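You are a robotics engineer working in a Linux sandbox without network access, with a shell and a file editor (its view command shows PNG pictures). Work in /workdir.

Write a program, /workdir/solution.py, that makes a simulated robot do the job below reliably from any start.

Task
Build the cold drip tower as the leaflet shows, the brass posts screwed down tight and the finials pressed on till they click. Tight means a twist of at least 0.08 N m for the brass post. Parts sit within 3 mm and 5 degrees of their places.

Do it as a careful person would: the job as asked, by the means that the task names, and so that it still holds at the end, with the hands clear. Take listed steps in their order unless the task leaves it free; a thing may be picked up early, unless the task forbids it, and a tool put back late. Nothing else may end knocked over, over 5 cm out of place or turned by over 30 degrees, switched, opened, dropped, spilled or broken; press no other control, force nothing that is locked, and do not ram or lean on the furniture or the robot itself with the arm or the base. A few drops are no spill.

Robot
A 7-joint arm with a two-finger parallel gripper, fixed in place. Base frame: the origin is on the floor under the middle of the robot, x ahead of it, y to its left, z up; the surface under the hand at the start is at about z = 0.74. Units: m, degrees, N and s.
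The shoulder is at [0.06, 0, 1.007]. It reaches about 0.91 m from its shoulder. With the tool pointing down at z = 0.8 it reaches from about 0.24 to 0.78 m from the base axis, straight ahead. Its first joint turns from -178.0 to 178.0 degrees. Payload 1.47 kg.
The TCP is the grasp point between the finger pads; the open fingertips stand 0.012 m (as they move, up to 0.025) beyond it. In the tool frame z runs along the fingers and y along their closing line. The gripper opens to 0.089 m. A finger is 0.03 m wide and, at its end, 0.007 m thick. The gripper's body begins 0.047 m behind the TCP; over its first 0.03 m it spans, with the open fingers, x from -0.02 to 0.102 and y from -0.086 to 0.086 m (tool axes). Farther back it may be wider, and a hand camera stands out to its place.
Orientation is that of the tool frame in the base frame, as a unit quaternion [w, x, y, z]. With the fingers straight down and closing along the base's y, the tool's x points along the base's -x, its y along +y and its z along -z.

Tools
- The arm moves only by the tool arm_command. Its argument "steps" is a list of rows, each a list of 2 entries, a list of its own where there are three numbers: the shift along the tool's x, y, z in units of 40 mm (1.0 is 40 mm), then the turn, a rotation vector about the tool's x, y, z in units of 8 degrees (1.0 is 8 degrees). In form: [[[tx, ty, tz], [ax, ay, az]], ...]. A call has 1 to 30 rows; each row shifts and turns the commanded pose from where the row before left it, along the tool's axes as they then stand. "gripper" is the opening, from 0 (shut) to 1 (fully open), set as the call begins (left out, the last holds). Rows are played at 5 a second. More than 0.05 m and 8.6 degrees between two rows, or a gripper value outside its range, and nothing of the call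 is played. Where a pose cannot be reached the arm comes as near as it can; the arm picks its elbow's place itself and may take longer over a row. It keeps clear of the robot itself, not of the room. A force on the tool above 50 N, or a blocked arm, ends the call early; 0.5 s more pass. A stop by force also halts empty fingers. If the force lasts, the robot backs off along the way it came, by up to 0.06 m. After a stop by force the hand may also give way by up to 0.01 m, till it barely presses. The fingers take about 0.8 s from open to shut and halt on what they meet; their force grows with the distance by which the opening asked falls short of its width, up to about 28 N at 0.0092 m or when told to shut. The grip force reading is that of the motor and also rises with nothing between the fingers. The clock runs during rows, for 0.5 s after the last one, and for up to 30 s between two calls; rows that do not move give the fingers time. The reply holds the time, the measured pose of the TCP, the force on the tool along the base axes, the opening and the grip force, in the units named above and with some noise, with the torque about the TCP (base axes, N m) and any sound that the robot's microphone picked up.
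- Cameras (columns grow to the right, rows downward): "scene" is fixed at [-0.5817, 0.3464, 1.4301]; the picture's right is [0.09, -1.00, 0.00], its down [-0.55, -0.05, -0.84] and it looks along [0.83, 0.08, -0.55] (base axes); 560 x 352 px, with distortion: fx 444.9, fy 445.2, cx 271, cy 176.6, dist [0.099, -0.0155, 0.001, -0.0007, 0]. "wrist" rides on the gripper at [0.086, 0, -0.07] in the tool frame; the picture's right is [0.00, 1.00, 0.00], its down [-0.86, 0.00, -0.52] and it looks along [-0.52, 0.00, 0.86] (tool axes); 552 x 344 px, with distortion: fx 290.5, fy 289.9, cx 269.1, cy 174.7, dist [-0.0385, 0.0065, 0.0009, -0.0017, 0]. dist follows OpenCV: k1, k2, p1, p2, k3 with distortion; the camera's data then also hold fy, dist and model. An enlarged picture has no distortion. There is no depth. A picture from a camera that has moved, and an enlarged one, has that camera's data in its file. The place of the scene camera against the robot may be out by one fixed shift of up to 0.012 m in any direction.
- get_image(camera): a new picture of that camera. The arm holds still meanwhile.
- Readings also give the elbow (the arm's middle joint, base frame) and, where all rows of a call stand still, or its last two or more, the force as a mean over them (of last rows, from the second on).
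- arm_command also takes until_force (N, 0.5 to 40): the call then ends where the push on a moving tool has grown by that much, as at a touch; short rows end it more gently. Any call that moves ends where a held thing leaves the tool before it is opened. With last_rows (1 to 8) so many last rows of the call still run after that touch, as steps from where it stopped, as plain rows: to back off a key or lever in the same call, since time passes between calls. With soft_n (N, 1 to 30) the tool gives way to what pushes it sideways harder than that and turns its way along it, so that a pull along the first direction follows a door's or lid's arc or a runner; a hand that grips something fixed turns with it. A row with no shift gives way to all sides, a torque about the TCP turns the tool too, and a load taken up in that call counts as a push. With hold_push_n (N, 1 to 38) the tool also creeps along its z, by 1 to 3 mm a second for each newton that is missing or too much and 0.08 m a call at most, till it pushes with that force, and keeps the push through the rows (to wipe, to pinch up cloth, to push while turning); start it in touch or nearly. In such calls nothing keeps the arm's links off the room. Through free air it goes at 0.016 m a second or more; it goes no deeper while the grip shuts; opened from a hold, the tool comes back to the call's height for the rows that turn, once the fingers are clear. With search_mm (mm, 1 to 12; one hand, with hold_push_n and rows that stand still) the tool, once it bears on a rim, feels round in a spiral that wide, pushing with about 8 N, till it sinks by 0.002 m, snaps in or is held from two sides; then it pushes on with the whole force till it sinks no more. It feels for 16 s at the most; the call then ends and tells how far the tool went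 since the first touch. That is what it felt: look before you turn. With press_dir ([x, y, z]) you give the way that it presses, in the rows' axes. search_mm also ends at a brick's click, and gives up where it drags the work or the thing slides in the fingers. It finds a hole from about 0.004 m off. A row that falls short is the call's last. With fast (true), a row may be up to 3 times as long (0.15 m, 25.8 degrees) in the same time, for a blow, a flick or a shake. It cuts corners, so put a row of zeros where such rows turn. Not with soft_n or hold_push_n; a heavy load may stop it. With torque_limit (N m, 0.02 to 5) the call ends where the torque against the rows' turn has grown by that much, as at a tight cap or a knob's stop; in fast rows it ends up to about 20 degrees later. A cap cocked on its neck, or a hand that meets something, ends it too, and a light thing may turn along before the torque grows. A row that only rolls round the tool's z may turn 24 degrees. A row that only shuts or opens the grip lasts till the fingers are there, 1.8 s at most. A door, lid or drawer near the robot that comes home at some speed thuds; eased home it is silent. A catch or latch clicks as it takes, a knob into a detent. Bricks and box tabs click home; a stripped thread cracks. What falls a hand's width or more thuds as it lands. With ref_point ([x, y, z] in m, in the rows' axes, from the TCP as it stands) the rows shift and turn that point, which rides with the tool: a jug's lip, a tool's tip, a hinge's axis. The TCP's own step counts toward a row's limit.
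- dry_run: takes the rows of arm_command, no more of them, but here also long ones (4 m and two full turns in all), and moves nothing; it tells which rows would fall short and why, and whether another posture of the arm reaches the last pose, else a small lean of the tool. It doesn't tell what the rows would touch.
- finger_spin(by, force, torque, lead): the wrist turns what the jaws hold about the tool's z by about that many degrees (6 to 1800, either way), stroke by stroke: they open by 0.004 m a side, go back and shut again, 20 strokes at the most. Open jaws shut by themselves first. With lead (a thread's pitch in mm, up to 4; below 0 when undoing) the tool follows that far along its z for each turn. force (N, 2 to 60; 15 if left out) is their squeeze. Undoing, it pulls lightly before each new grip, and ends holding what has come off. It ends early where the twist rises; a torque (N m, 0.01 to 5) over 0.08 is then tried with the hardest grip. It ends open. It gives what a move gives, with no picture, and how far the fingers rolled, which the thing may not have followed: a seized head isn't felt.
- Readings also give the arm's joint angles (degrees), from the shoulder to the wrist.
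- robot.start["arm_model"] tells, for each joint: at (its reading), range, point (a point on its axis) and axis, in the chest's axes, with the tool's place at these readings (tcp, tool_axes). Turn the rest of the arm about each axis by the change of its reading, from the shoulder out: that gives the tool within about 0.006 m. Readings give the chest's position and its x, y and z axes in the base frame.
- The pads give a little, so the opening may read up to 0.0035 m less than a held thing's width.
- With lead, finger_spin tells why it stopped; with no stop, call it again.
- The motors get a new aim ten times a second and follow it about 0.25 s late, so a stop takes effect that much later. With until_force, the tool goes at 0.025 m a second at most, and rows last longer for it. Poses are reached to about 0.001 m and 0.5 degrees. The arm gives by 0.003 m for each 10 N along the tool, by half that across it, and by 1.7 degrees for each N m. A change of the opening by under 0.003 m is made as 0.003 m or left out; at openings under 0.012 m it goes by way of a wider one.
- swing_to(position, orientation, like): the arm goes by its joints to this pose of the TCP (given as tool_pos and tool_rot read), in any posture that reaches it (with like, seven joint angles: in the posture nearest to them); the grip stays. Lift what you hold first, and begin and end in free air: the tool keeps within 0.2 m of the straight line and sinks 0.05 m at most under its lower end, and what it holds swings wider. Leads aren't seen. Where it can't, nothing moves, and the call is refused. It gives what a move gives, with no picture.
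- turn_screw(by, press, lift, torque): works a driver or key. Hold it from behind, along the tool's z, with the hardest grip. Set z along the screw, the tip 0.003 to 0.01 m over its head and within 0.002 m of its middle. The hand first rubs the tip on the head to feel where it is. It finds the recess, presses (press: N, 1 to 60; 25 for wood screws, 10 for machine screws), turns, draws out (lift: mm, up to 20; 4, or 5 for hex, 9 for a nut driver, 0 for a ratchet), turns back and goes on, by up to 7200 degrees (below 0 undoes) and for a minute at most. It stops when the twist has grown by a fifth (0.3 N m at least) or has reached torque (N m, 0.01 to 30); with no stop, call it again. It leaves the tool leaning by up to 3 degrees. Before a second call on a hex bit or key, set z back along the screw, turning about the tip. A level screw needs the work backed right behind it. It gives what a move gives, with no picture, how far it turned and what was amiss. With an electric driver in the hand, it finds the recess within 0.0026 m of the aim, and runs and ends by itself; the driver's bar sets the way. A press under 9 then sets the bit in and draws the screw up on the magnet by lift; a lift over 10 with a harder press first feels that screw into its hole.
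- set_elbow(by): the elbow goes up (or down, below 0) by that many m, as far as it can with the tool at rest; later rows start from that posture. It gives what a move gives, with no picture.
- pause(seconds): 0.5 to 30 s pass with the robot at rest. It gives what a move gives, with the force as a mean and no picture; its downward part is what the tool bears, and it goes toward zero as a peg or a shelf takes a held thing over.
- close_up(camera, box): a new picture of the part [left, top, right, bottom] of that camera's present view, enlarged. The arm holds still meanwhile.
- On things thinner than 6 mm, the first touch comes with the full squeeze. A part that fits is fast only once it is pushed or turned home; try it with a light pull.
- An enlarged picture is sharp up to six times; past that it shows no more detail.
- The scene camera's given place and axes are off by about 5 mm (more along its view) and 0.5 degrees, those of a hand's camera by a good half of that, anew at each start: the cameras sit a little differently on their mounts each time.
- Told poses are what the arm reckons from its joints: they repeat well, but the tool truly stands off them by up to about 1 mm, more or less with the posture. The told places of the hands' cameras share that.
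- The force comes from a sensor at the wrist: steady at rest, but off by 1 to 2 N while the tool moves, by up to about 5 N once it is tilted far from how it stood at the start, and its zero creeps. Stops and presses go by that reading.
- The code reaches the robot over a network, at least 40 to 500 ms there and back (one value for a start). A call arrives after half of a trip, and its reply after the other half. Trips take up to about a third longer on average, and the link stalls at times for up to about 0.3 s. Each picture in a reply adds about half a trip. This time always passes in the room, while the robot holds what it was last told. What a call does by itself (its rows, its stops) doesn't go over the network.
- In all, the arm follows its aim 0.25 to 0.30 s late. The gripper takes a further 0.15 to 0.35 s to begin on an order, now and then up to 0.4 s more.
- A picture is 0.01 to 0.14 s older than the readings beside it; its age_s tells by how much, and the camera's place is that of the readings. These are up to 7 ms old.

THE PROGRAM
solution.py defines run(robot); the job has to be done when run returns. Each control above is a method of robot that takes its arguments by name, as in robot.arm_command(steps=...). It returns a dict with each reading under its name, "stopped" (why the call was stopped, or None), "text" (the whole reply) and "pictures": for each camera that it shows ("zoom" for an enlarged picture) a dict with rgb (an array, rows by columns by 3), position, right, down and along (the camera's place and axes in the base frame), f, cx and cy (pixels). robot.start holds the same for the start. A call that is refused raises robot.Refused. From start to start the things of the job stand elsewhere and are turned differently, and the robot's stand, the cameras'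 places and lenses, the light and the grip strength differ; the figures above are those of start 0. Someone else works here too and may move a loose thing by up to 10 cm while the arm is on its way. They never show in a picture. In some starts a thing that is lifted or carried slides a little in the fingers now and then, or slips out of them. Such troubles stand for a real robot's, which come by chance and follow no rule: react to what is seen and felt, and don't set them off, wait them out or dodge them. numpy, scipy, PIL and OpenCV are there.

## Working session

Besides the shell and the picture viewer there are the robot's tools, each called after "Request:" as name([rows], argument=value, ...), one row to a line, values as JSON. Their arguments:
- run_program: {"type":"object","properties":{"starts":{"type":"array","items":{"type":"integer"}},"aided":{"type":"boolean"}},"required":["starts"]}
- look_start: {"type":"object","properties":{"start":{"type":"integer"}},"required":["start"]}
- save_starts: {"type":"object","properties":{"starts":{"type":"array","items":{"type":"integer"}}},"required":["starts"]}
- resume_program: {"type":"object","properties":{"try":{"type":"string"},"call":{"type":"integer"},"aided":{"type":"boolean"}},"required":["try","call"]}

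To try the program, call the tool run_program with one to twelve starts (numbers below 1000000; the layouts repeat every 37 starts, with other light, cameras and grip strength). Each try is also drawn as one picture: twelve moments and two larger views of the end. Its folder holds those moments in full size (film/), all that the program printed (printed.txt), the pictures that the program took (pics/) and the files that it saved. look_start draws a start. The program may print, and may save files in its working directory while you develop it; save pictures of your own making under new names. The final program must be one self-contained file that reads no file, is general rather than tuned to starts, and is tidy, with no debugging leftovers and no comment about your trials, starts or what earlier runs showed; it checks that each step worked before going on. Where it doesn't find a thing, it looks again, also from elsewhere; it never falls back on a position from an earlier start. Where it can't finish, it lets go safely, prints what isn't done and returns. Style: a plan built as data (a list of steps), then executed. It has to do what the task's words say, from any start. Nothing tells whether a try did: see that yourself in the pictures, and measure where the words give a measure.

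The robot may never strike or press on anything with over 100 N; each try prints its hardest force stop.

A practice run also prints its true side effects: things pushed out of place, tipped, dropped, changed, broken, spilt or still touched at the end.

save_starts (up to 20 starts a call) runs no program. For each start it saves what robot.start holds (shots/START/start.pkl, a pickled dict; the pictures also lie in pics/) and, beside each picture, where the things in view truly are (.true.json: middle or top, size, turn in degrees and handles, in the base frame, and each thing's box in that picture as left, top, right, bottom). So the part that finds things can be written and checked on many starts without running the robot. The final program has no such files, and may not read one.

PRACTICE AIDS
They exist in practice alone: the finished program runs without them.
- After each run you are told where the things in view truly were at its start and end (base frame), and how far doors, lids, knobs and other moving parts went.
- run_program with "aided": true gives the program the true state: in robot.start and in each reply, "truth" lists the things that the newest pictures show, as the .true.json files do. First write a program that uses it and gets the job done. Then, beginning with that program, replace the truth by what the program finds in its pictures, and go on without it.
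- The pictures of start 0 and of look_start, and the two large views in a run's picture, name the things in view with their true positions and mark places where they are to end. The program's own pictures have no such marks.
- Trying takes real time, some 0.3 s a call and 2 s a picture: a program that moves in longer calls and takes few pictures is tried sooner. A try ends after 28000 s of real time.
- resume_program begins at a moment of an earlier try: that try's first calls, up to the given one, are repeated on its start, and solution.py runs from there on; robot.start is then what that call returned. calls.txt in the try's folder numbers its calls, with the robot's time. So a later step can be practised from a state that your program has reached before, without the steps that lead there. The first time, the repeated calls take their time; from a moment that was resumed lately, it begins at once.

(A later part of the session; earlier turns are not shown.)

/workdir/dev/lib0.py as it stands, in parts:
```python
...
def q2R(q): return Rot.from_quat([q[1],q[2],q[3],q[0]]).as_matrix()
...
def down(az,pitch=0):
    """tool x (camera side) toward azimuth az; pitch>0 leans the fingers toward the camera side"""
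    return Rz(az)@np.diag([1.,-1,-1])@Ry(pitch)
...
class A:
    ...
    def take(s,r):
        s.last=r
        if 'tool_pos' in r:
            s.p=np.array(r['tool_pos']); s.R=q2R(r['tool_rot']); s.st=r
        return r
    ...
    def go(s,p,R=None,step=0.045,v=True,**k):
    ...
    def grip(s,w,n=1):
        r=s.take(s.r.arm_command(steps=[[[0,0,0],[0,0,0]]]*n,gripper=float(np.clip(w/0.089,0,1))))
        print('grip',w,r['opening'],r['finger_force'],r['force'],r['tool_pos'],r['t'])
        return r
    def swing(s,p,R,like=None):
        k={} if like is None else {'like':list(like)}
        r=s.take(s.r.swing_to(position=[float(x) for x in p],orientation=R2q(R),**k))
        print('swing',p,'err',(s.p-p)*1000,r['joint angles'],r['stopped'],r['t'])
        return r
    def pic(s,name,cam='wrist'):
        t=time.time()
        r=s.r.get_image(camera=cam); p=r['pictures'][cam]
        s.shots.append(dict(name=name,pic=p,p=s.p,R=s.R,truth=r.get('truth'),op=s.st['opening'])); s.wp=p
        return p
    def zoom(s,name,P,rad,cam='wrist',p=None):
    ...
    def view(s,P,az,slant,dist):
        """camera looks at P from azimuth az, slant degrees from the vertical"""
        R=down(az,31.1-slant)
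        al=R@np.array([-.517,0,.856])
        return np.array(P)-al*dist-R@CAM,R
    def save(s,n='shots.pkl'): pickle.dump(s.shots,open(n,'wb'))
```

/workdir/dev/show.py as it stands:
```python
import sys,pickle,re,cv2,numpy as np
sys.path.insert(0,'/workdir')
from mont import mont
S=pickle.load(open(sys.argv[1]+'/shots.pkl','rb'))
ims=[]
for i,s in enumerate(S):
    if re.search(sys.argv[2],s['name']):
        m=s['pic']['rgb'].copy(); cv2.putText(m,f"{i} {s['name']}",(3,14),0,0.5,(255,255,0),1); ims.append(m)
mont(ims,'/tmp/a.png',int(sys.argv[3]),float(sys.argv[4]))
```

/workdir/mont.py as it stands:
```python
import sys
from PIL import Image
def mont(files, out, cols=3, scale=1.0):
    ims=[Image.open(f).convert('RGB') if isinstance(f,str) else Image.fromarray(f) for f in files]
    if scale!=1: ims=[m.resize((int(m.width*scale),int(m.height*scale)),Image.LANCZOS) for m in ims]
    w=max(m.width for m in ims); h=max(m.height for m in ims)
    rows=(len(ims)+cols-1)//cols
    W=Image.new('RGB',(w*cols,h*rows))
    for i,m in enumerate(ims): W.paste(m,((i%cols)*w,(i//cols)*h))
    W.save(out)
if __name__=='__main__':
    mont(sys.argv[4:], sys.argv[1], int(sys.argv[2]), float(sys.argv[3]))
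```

View /tmp/b.png

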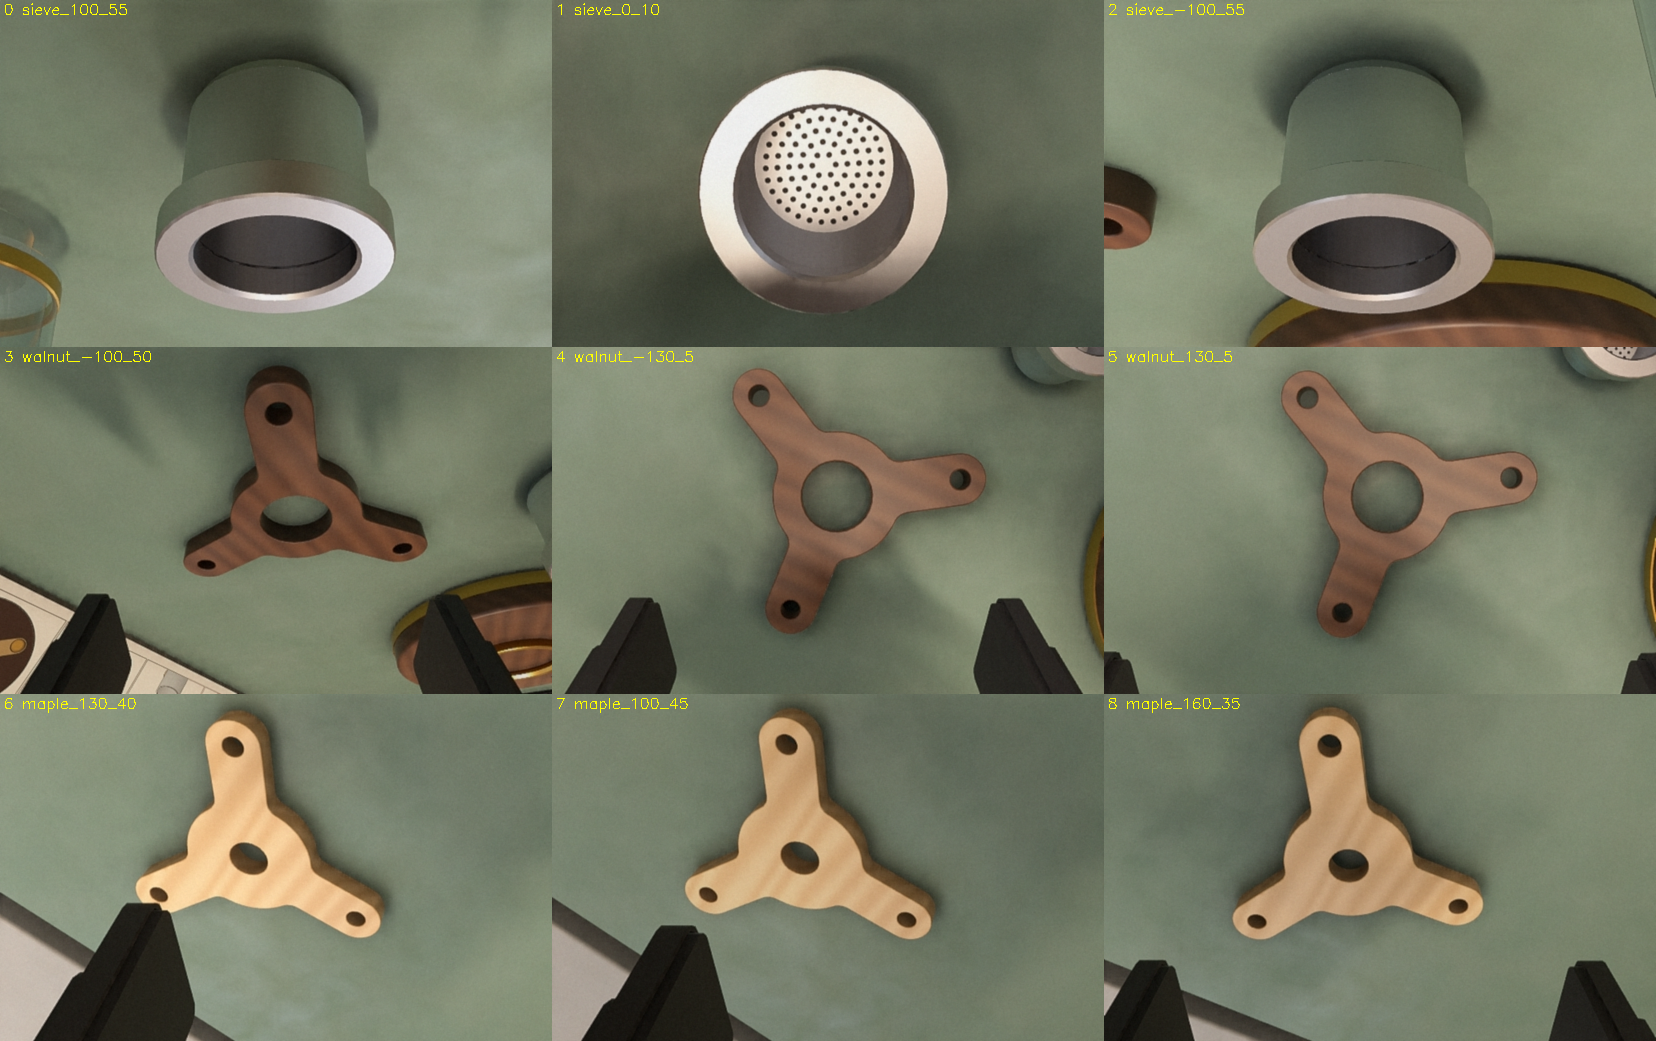

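View /tmp/a.png

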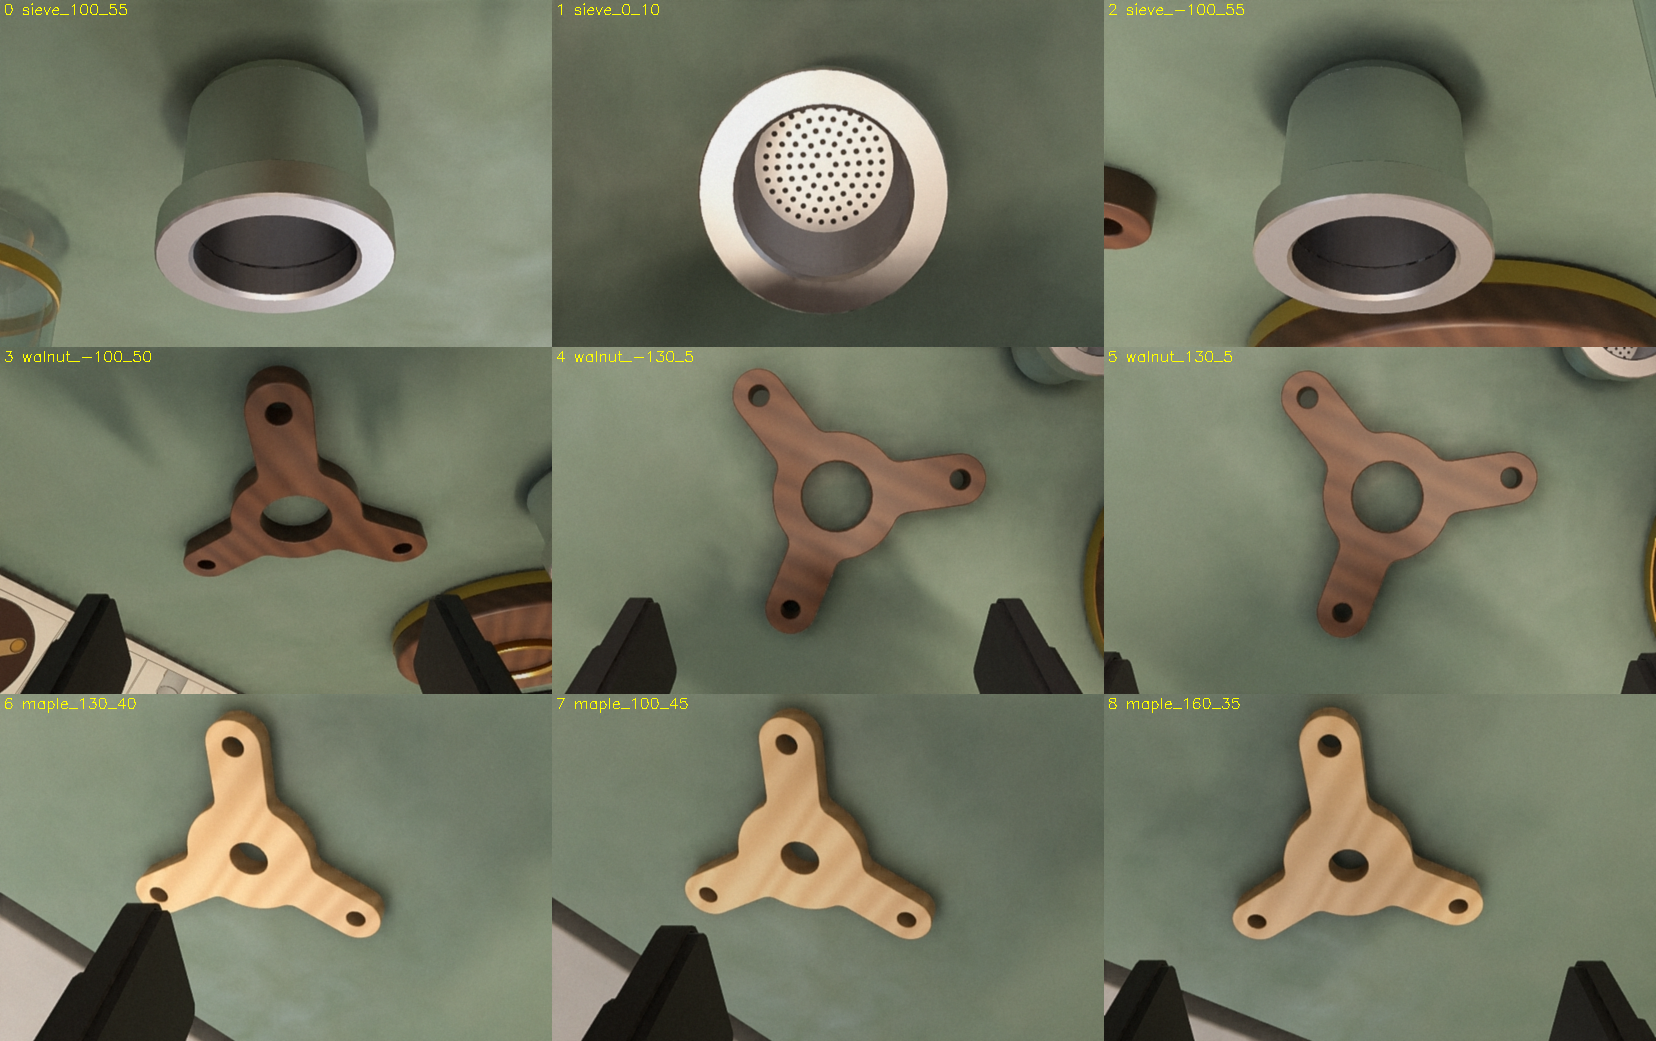

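```bash
cd /workdir; cat > dev/lib1.py <<'EOF'
class Kin:
    def __init__(self, start):
        m = start["arm_model"]
        o, A = np.array(start["chest position"]), np.array(start["chest axes"]).T
        self.q0 = np.radians(m["at"])
        self.lo, self.hi = np.radians(m["range"]).T
        self.points = np.array(m["point"]) @ A.T + o
        ax = np.array(m["axis"]) @ A.T
        self.axes = ax / np.linalg.norm(ax, axis=1, keepdims=True)
        self.K = np.array([np.cross(np.eye(3), a) for a in self.axes])
        self.p0, self.R0 = np.array(start["tool_pos"]), q2R(start["tool_rot"])
    def fk(self, q):
        d = np.atleast_2d(q) - self.q0
        R, t = np.tile(np.eye(3), (len(d), 1, 1)), np.zeros((len(d), 3))
        pts, axes = [], []
        for i, K in enumerate(self.K):
            pts.append(R @ self.points[i] + t); axes.append(R @ self.axes[i])
            a = d[:, i, None, None]
            R = R @ (np.eye(3) + np.sin(a) * K + (1 - np.cos(a)) * (K @ K))
            t = pts[-1] - R @ self.points[i]
        return R @ self.p0 + t, R @ self.R0, np.stack(pts, 1), np.stack(axes, 1)
    def ik(self, p, R):
        p, R = np.reshape(p, (-1, 3)), np.reshape(R, (-1, 3, 3))
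        wrist = p - 0.2 * R[:, :, 2] - self.points[0]
        q = np.tile(np.radians([0., 15, 0, 100, 0, 65, 0]), (len(p), 1))
        q[:, 0] = np.arctan2(wrist[:, 1], wrist[:, 0])
        free = [0, 1, 3, 4, 5]
        for _ in range(40):
            tp, tR, pts, ax = self.fk(q)
            z = tR[:, :, 2]
            e = np.hstack([p - tp, 0.3 * (R[:, :, 2] - z)])
            J = np.concatenate([np.cross(ax, tp[:, None] - pts), 0.3 * np.cross(ax, z[:, None])], 2)[:, free]
            dq = np.linalg.solve(J @ J.transpose(0, 2, 1) + 2e-4 * np.eye(5), J @ e[..., None])[..., 0]
            q[:, free] += dq / np.maximum(1, np.abs(dq).max(1, keepdims=True) / 0.35)
            q = np.clip(q, self.lo + 0.08, self.hi - 0.08); q[:,3]=np.maximum(q[:,3],np.radians(24))
            if np.abs(dq).max() < 1e-4: break
        tp, tR, _, _ = self.fk(q)
        q[:, 6] = np.arctan2((tR[:, :, 1] * R[:, :, 0]).sum(1), (tR[:, :, 0] * R[:, :, 0]).sum(1))
        ok = (np.linalg.norm(p - tp, axis=1) < 0.001) & (np.linalg.norm(R[:, :, 2] - tR[:, :, 2], axis=1) < 0.005) & (np.abs(q[:, 6]) < self.hi[6] - 0.08)
        return q, ok
def travel(a,p,R,h=0.98,v=False):
    k=a.kin
    p=np.array(p,float)
    q,ok=k.ik([p,[p[0],p[1],max(h,p[2])]],[R,R])
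    if not ok[0]: print('no ik',p,np.degrees(q[0])); return False
    if a.p[2]<h-0.005: a.go([a.p[0],a.p[1],h],v=False)
    a.swing(np.array([p[0],p[1],max(h,p[2])]) if ok[1] else p+[0,0,0.05],R,np.degrees(q[1] if ok[1] else q[0]).tolist(),v)
    a.go(p,R,v=v); return True
EOF
sed -i 's/def swing(s,p,R,like=None):/def swing(s,p,R,like=None,v=True):/; s/        print(.swing.,p,/        if v: print("swing",like and np.round(like),p,/' dev/lib0.py
cat > dev/e2.py <<'EOF'
def run(robot):
    a=A(robot); a.kin=Kin(robot.start)
    T={}
    for t in robot.start['truth']: T.setdefault(t['name'],[]).append(np.array(t['centre']))
    def views(name,P,rad,azs,d=0.2,sl=55):
        b=np.degrees(np.arctan2(P[1],P[0]-0.06))
        for az,s in azs:
            p,R=a.view(P,b+az,s,d if s>20 else 0.21)
            try:
                if travel(a,p,R,v=name=='flask'):
                    a.take(robot.pause(seconds=0.5)); a.zoom(f'{name}_{az}_{s}',P,rad)
            except robot.Refused as e: print(name,az,e)
    try:
        V=[(100,55),(0,10),(-100,55)]
        views('flask',T['amber flask'][0],0.052,V)
        views('brew',T['brew cylinder'][0],0.052,V[::-1])
        views('spreader',T['china spreader'][0],0.032,[(100,65),(0,10),(-100,65)])
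        views('valve',T['drip valve'][0],0.035,[(-100,65),(0,10),(-40,65)])
        views('finial',T['brass finial'][1],0.022,[(-100,60),(0,10),(-40,45)])
        views('cup',np.array([0.135,0.405,0.755]),0.04,[(-100,55),(0,10),(100,55)])
        views('lid',T['walnut lid'][0],0.04,[(100,65),(0,10),(-100,65)])
        views('water',T['water cylinder'][0],0.052,[(-150,55),(-130,10),(130,55)])
        views('rack',np.array([0.158,0.588,0.80]),0.10,[(150,55),(100,40),(-150,55),(-100,40)],d=0.3)
        views('pin',T['brass post'][0]+[0,0,0.045],0.02,[(-150,60),(150,60)],d=0.22)
        views('bpin',T['black post'][0]+[0,0,0.055],0.02,[(150,60),(-150,60)],d=0.22)
        views('peg',np.array([0.114,0.533,0.756]),0.02,[(-150,55),(150,55)],d=0.2)
        views('stud',np.array([0.279,0.384,0.77]),0.02,[(100,65),(-100,65)],d=0.2)
        sp=robot.start['pictures']['scene']
        for az in (185,95):
            travel(a,[0.15,0.5,1.0],down(az,-30 if az==185 else 0))
            for w in (0.089,0.02):
                a.grip(w,5); a.zoom(f'hand_{az}_{w}',a.p-a.R[:,2]*0.07,0.12,'scene',sp); a.pic(f'hand_w{w}')
    finally:
        a.save()
EOF
cat dev/lib0.py dev/lib1.py dev/e2.py > solution.py
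```

```text
(no output)
```

Request:
run_program(starts=[0], aided=true)

```text
start 0: the program ran to its end; ended at 245 s after 187 calls; force stops 0; side effects: none; picture: runs/005_start0/film.png
truly, at the start (base frame, m): black post middle [0.144, 0.683, 0.816], turned -39.0 degrees; black post middle [0.199, 0.639, 0.816], turned -39.0 degrees; black post middle [0.253, 0.595, 0.816], turned -39.0 degrees; walnut yoke middle [0.57, 0.306, 0.746], turned -31.0 degrees; maple yoke middle [0.764, 0.1, 0.746], turned -36.0 degrees; amber flask middle [0.562, 0.065, 0.776], turned -99.0 degrees; brew cylinder middle [0.412, 0.129, 0.774], turned 85.0 degrees; steel sieve middle [0.443, 0.232, 0.761], turned 5.0 degrees; china spreader middle [0.293, 0.231, 0.748], turned -95.0 degrees; drip valve middle [0.174, 0.32, 0.764], turned 13.0 degrees; water cylinder middle [-0.033, 0.657, 0.774], turned -159.0 degrees; walnut lid middle [0.005, 0.508, 0.754], turned -109.0 degrees; brass post middle [0.103, 0.632, 0.807], turned -39.0 degrees; brass finial middle [0.209, 0.763, 0.75], turned -90.0 degrees; brass post middle [0.158, 0.588, 0.807], turned -39.0 degrees; brass finial middle [0.188, 0.425, 0.75], turned -136.0 degrees
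truly, at the end (base frame, m): black post middle [0.144, 0.683, 0.816], turned -39.0 degrees; black post middle [0.199, 0.639, 0.816], turned -39.0 degrees; black post middle [0.253, 0.595, 0.816], turned -39.0 degrees; walnut yoke middle [0.57, 0.306, 0.746], turned -31.0 degrees; maple yoke middle [0.764, 0.1, 0.746], turned -36.0 degrees; amber flask middle [0.562, 0.065, 0.776], turned -99.0 degrees; brew cylinder middle [0.412, 0.129, 0.774], turned 85.0 degrees; steel sieve middle [0.443, 0.232, 0.761], turned 5.0 degrees; china spreader middle [0.293, 0.231, 0.748], turned -95.0 degrees; drip valve middle [0.174, 0.32, 0.764], turned 13.0 degrees; water cylinder middle [-0.033, 0.657, 0.774], turned -159.0 degrees; walnut lid middle [0.005, 0.508, 0.754], turned -109.0 degrees; brass post middle [0.103, 0.632, 0.807], turned -39.0 degrees; brass finial middle [0.209, 0.763, 0.75], turned -90.0 degrees; brass post middle [0.158, 0.588, 0.807], turned -39.0 degrees; brass finial middle [0.188, 0.425, 0.75], turned -136.0 degrees
swing [ 24.   7.   0. 109. -25.  69. -73.] [0.5452 0.1186 0.98  ] err [ 0.4846 -0.0327  0.    ] [21.8, 6.7, 2.1, 108.7, -25.7, 69.6, -73.0] None 2.4
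go [0.5452 0.1186 0.8614] err [-1.2154  0.1673 -0.7504] [ 0.2374 -0.088  -0.2215] F [0.2, 0.0, -0.1] T [-0.01, 0.03, 0.0] op 0.0887 0.0 stop None t 3.8 0.7 [21.2, 15.2, 1.6, 117.7, -30.6, 53.9, -65.1] ["joints allow a turn about the tool's z of"] []
swing [  7. -11.   0. 134.   0.  36.  -0.] [0.5433 0.0626 0.98  ] err [ 0.616  -0.0766  0.4   ] [11.1, -10.5, -3.7, 133.5, -1.1, 35.9, 0.7] None 9.0
go [0.5433 0.0626 0.8859] err [-0.184  -0.1766 -0.0369] [ 0.0312  0.1463 -0.0818] F [0.3, 0.1, 0.2] T [-0.01, 0.04, -0.01] op 0.0887 0.0 stop None t 10.3 0.7 [11.1, -1.0, -3.7, 141.0, -0.1, 18.9, -0.1] ["joints allow a turn about the tool's z of"] []
swing [ -9.   7.   0. 109.  26.  69.  73.] [0.5594 0.0089 0.98  ] err [-0.2289 -0.4611  0.5   ] [-8.5, 6.6, -0.7, 108.9, 25.5, 69.4, 73.6] None 15.4
go [0.5594 0.0089 0.8614] err [ 0.2711  0.5389 -0.4504] [ 0.2147 -0.1097 -0.2652] F [0.1, -0.2, 0.1] T [0.02, 0.03, 0.01] op 0.0887 0.0 stop None t 16.7 0.8 [-7.9, 15.2, 0.2, 117.8, 30.4, 53.2, 64.9] ["joints allow a turn about the tool's z of"] []
lid 100 it found no way there; nothing moved
no ik [-0.049   0.667   0.8839] [105.1378  75.1462   0.      24.     -15.5031 107.6977 136.5871]
grip 0.089 0.0887 0.1 [-0.1, 0.1, -0.4] [0.1505, 0.5001, 0.9992] 231.8
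grip 0.02 0.0196 0.0 [-0.2, -0.1, -0.2] [0.1506, 0.5001, 0.9991] 234.9
grip 0.089 0.0887 0.2 [0.1, 0.0, 0.0] [0.1497, 0.4999, 1.0002] 241.1
grip 0.02 0.0201 0.0 [0.2, 0.0, -0.2] [0.1497, 0.4999, 1.0002] 244.2
```

```bash
cd /workdir; D=$(ls -d runs/* | tail -1); cut -c1-300 $D/printed.txt | head -12; python3 dev/show.py $D 'flask|brew|spreader|valve|finial' 3 1; cp /tmp/a.png /tmp/b.png; python3 dev/show.py $D 'cup|lid|water|rack|pin|peg|stud|hand' 5 0.72
```

```text
swing [ 24.   7.   0. 109. -25.  69. -73.] [0.5452 0.1186 0.98  ] err [ 0.4846 -0.0327  0.    ] [21.8, 6.7, 2.1, 108.7, -25.7, 69.6, -73.0] None 2.4
go [0.5452 0.1186 0.8614] err [-1.2154  0.1673 -0.7504] [ 0.2374 -0.088  -0.2215] F [0.2, 0.0, -0.1] T [-0.01, 0.03, 0.0] op 0.0887 0.0 stop None t 3.8 0.7 [21.2, 15.2, 1.6, 117.7, -30.6, 53.9, -65.1] ["joints allow a turn about the tool's z of"] []
swing [  7. -11.   0. 134.   0.  36.  -0.] [0.5433 0.0626 0.98  ] err [ 0.616  -0.0766  0.4   ] [11.1, -10.5, -3.7, 133.5, -1.1, 35.9, 0.7] None 9.0
go [0.5433 0.0626 0.8859] err [-0.184  -0.1766 -0.0369] [ 0.0312  0.1463 -0.0818] F [0.3, 0.1, 0.2] T [-0.01, 0.04, -0.01] op 0.0887 0.0 stop None t 10.3 0.7 [11.1, -1.0, -3.7, 141.0, -0.1, 18.9, -0.1] ["joints allow a turn about the tool's z of"] []
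swing [ -9.   7.   0. 109.  26.  69.  73.] [0.5594 0.0089 0.98  ] err [-0.2289 -0.4611  0.5   ] [-8.5, 6.6, -0.7, 108.9, 25.5, 69.4, 73.6] None 15.4
go [0.5594 0.0089 0.8614] err [ 0.2711  0.5389 -0.4504] [ 0.2147 -0.1097 -0.2652] F [0.1, -0.2, 0.1] T [0.02, 0.03, 0.01] op 0.0887 0.0 stop None t 16.7 0.8 [-7.9, 15.2, 0.2, 117.8, 30.4, 53.2, 64.9] ["joints allow a turn about the tool's z of"] []
lid 100 it found no way there; nothing moved
no ik [-0.049   0.667   0.8839] [105.1378  75.1462   0.      24.     -15.5031 107.6977 136.5871]
grip 0.089 0.0887 0.1 [-0.1, 0.1, -0.4] [0.1505, 0.5001, 0.9992] 231.8
grip 0.02 0.0196 0.0 [-0.2, -0.1, -0.2] [0.1506, 0.5001, 0.9991] 234.9
grip 0.089 0.0887 0.2 [0.1, 0.0, 0.0] [0.1497, 0.4999, 1.0002] 241.1
grip 0.02 0.0201 0.0 [0.2, 0.0, -0.2] [0.1497, 0.4999, 1.0002] 244.2
```

View /tmp/b.png

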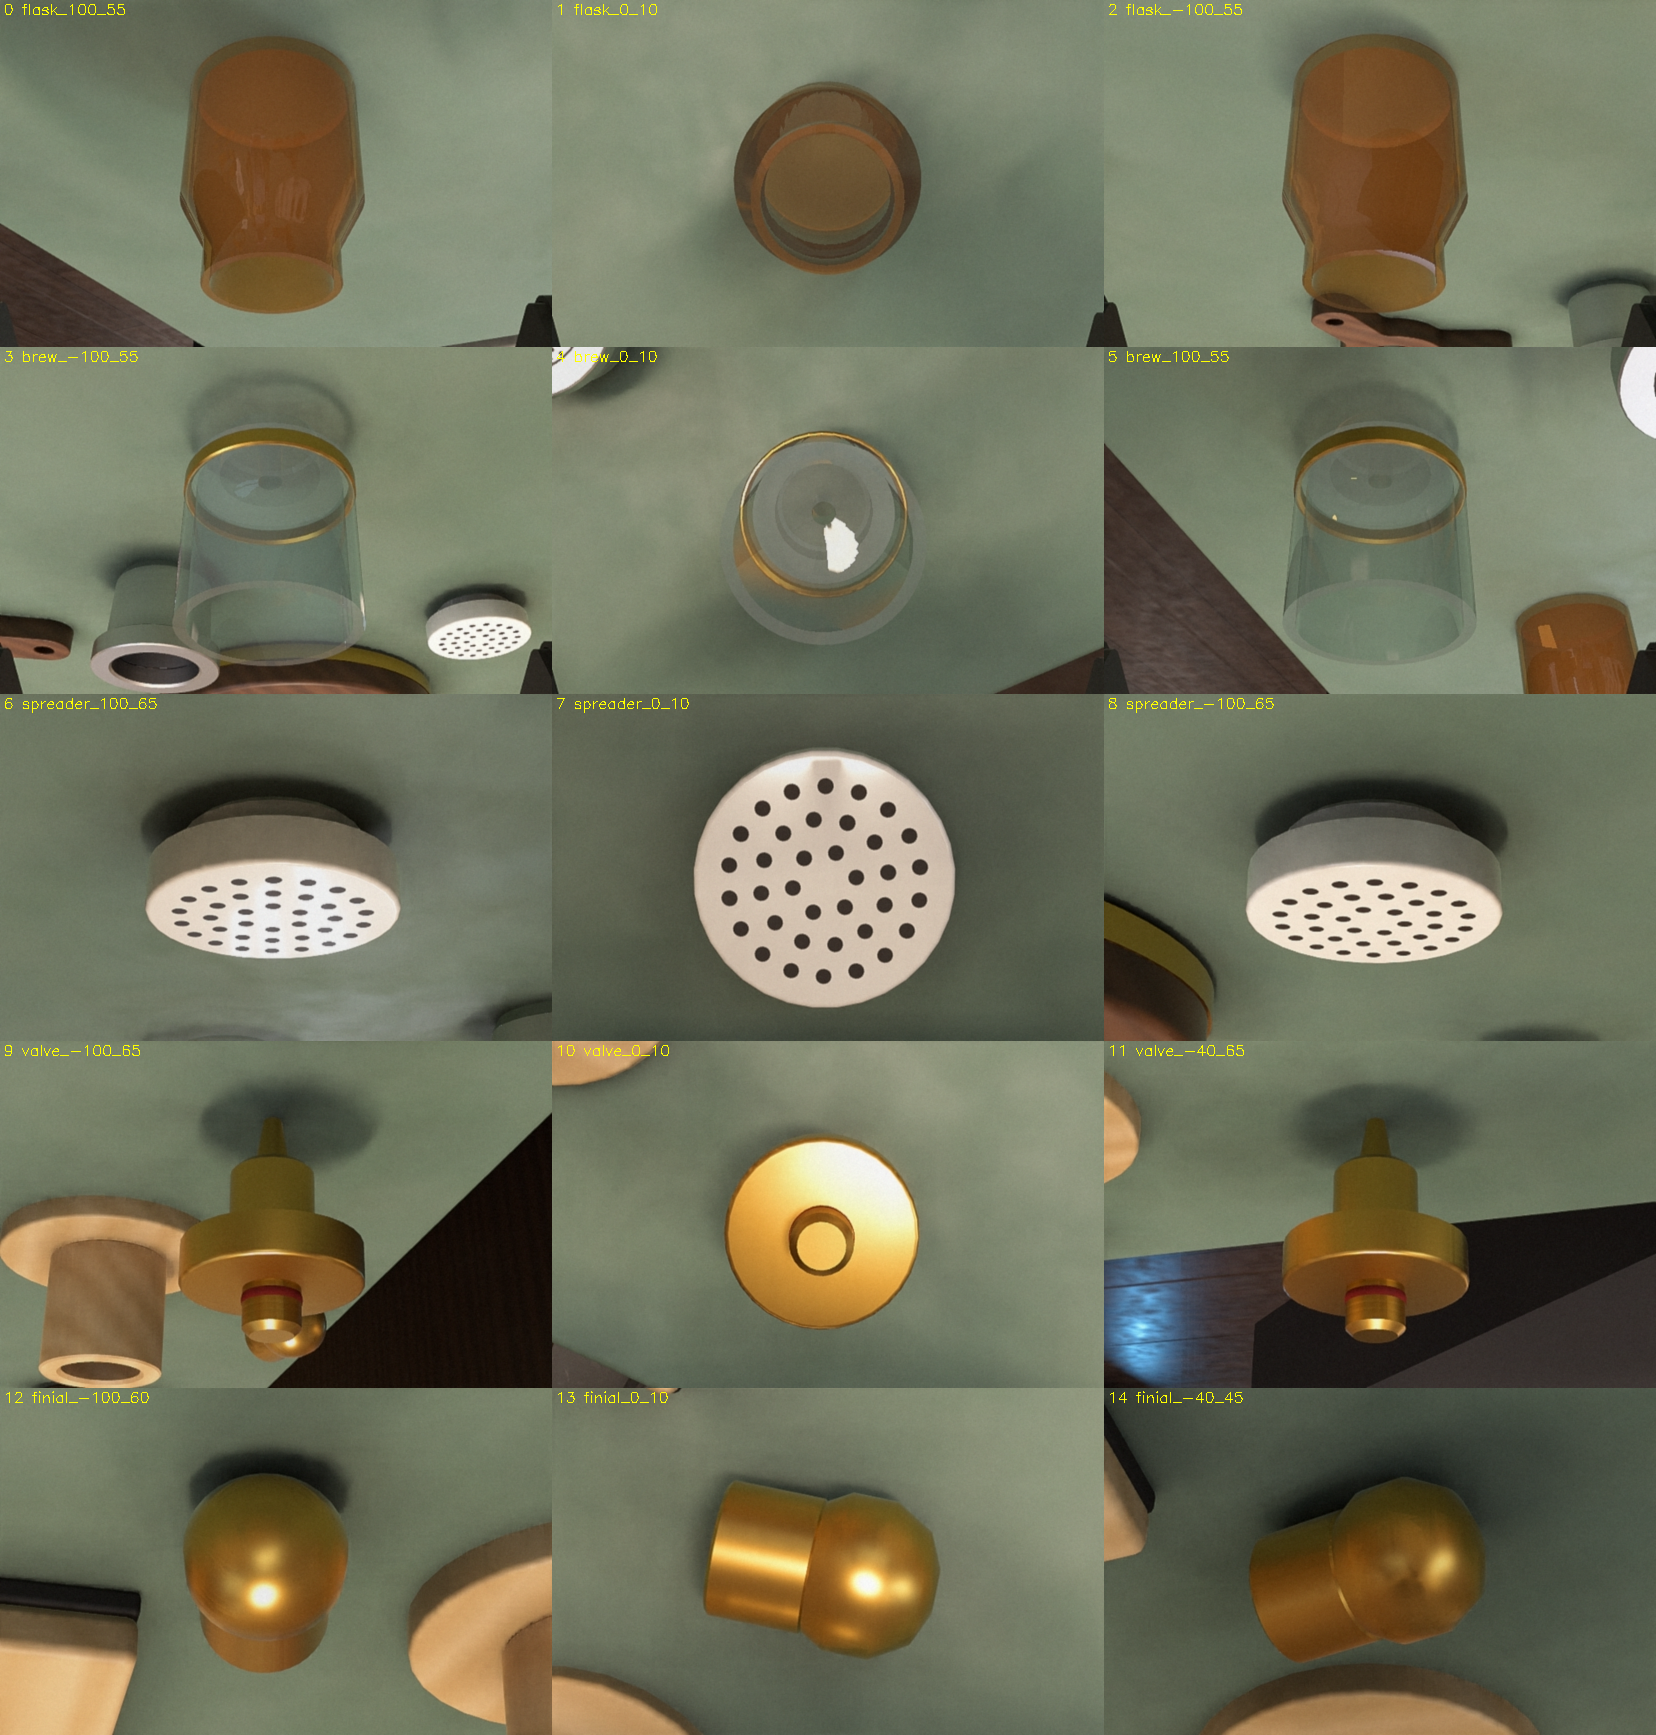

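View /tmp/a.png

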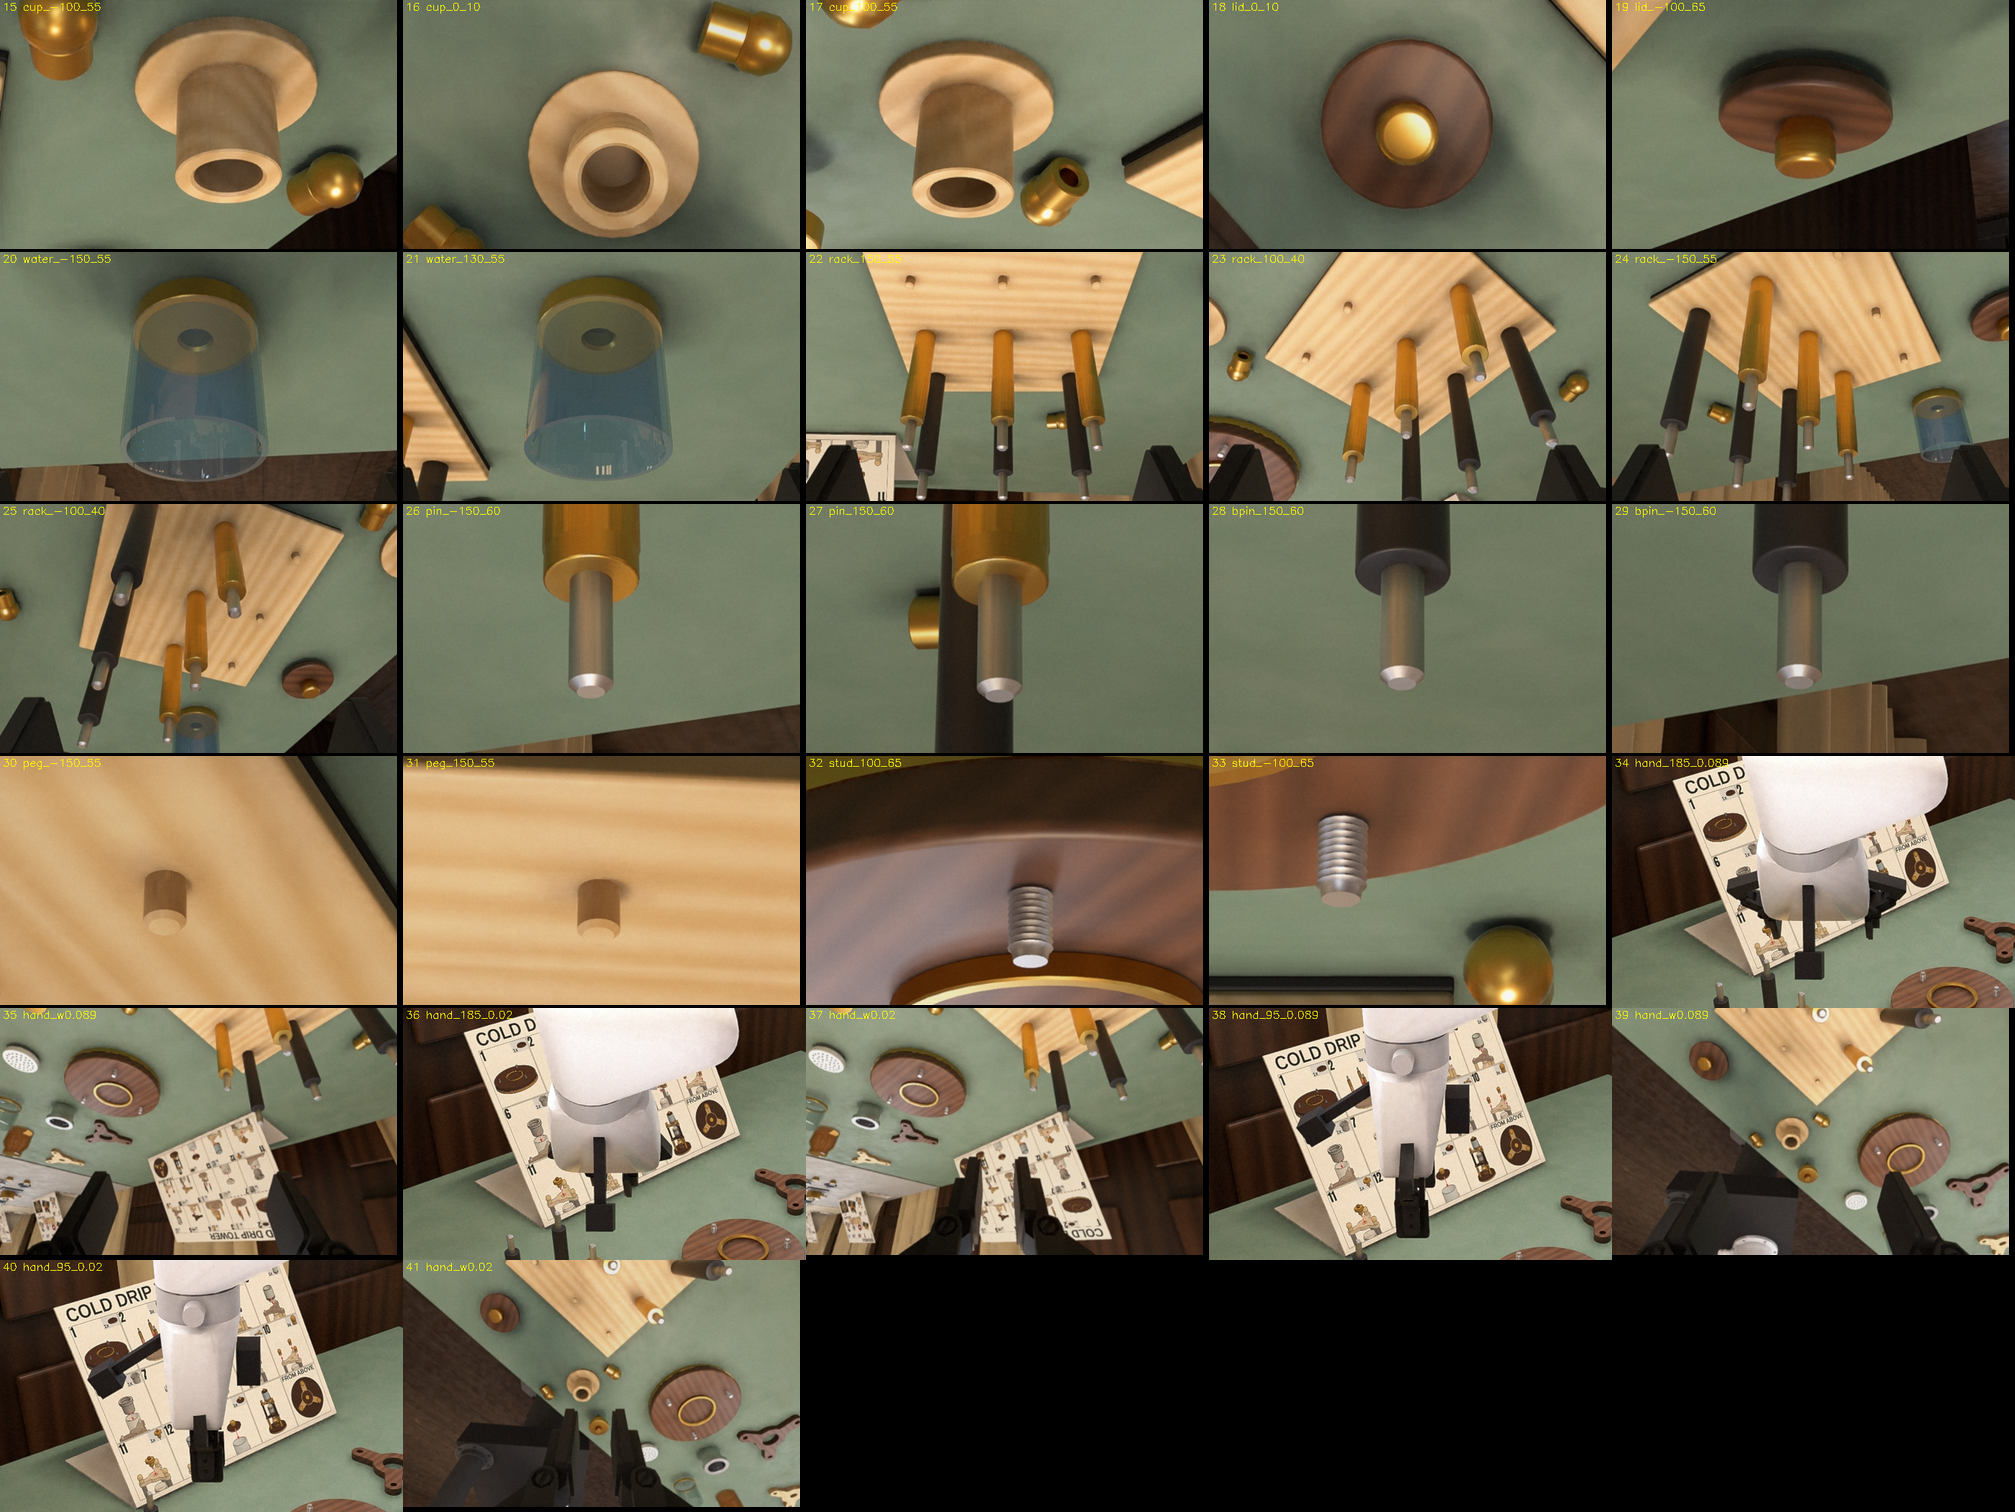

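```bash
cd /workdir; cat > dev/meas.py <<'EOF'
import sys,pickle,re,cv2,numpy as np
sys.path.insert(0,'/workdir')
from mont import mont
from scipy.spatial.transform import Rotation as Rot
from scipy.optimize import least_squares
np.set_printoptions(precision=4, suppress=True, linewidth=200)
S=[]
for r in ['003','004','005']: S+=pickle.load(open(f'/workdir/runs/{r}_start0/shots.pkl','rb'))
S={s['name']:s for s in S}
def cam(s,cal=np.zeros(6)):
    p=s['pic']; A=np.array([p['right'],p['down'],p['along']]).T
    u,_,vt=np.linalg.svd(A); A=u@vt
    return p['position']+A@cal[:3], A@Rot.from_rotvec(cal[3:6]).as_matrix()
def proj(s,P,cal=np.zeros(6)):
    c,A=cam(s,cal); p=s['pic']; d=(P-c)@A
    return d[...,:2]/d[...,2:]*p['f']+[p['cx'],p['cy']]
def back(s,uv,z,cal=np.zeros(6)):
    c,A=cam(s,cal); p=s['pic']; d=A@np.array([(uv[0]-p['cx'])/p['f'],(uv[1]-p['cy'])/p['f'],1]); return c+d*(z-c[2])/d[2]
def ray(s,uv,cal=np.zeros(6)):
    c,A=cam(s,cal); p=s['pic']; d=A@np.array([(uv[0]-p['cx'])/p['f'],(uv[1]-p['cy'])/p['f'],1]); return c,d/np.linalg.norm(d)
def rect(s,O,u,v,ur,vr,k,cal=np.zeros(6),step=5):
    U,V=np.meshgrid(np.arange(ur[0],ur[1],1/k),np.arange(vr[1],vr[0],-1/k))
    uv=proj(s,O+U[...,None]*u*1e-3+V[...,None]*v*1e-3,cal).astype(np.float32)
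    m=cv2.remap(s['pic']['rgb'],uv[...,0],uv[...,1],cv2.INTER_CUBIC); o=m.copy()
    for x in range(int(np.ceil(ur[0]/step))*step,int(ur[1]),step):
        X=int((x-ur[0])*k); cv2.line(o,(X,0),(X,9999),(255,255,255),1)
    for y in range(int(np.ceil(vr[0]/step))*step,int(vr[1]),step):
        Y=int((vr[1]-y)*k); cv2.line(o,(0,Y),(9999,Y),(255,255,255),1)
    m=cv2.addWeighted(m,0.8,o,0.2,0)
    for x in range(int(np.ceil(ur[0]/10))*10,int(ur[1]),10): cv2.putText(m,str(x),(int((x-ur[0])*k)-6,m.shape[0]-3),0,0.35,(255,255,0),1)
    for y in range(int(np.ceil(vr[0]/10))*10,int(vr[1]),10): cv2.putText(m,str(y),(1,int((vr[1]-y)*k)+4),0,0.35,(255,255,0),1)
    return m
def side(s,xy,ur,vr,k,cal=np.zeros(6)):
    O=np.array([xy[0],xy[1],0.74]); c,_=cam(s,cal); d=O-c; u=np.array([d[1],-d[0],0]); u/=np.linalg.norm(u)
    return rect(s,O,u,np.array([0,0,1.]),ur,vr,k,cal)
EOF
cat > /tmp/t.py <<'EOF'
import sys; sys.path.insert(0,'/workdir/dev')
from meas import *
# stud tops picked by eye (montage px /0.85)
obs={'basez_120_0':[(639.5-469,96),(801-469,140),(682-469,256)],'basez_-110_0':[(630-469,947-882),(782-469,1018-882),(645-469,1112-882)]}
for n,o in obs.items():
    print([back(S[n],np.array(uv)/0.85,0.776) for uv in o])
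ims=[rect(S[n],np.array([0.3455,0.3745,0.766]),np.array([1.,0,0]),np.array([0,1.,0]),(-100,100),(-100,100),3.2) for n in ['basez_120_0','basez_-110_0']]+[side(S[n],(0.3455,0.3745),(-100,100),(-40,90),3.2) for n in ['basez_120_40']]
mont(ims,'/tmp/a.png',3,1)
EOF
python3 /tmp/t.py
```

```text
[array([0.2939, 0.3829, 0.776 ]), array([0.396 , 0.4098, 0.776 ]), array([0.3677, 0.3088, 0.776 ])]
[array([0.3705, 0.3092, 0.776 ]), array([0.296 , 0.3843, 0.776 ]), array([0.3975, 0.4103, 0.776 ])]
```

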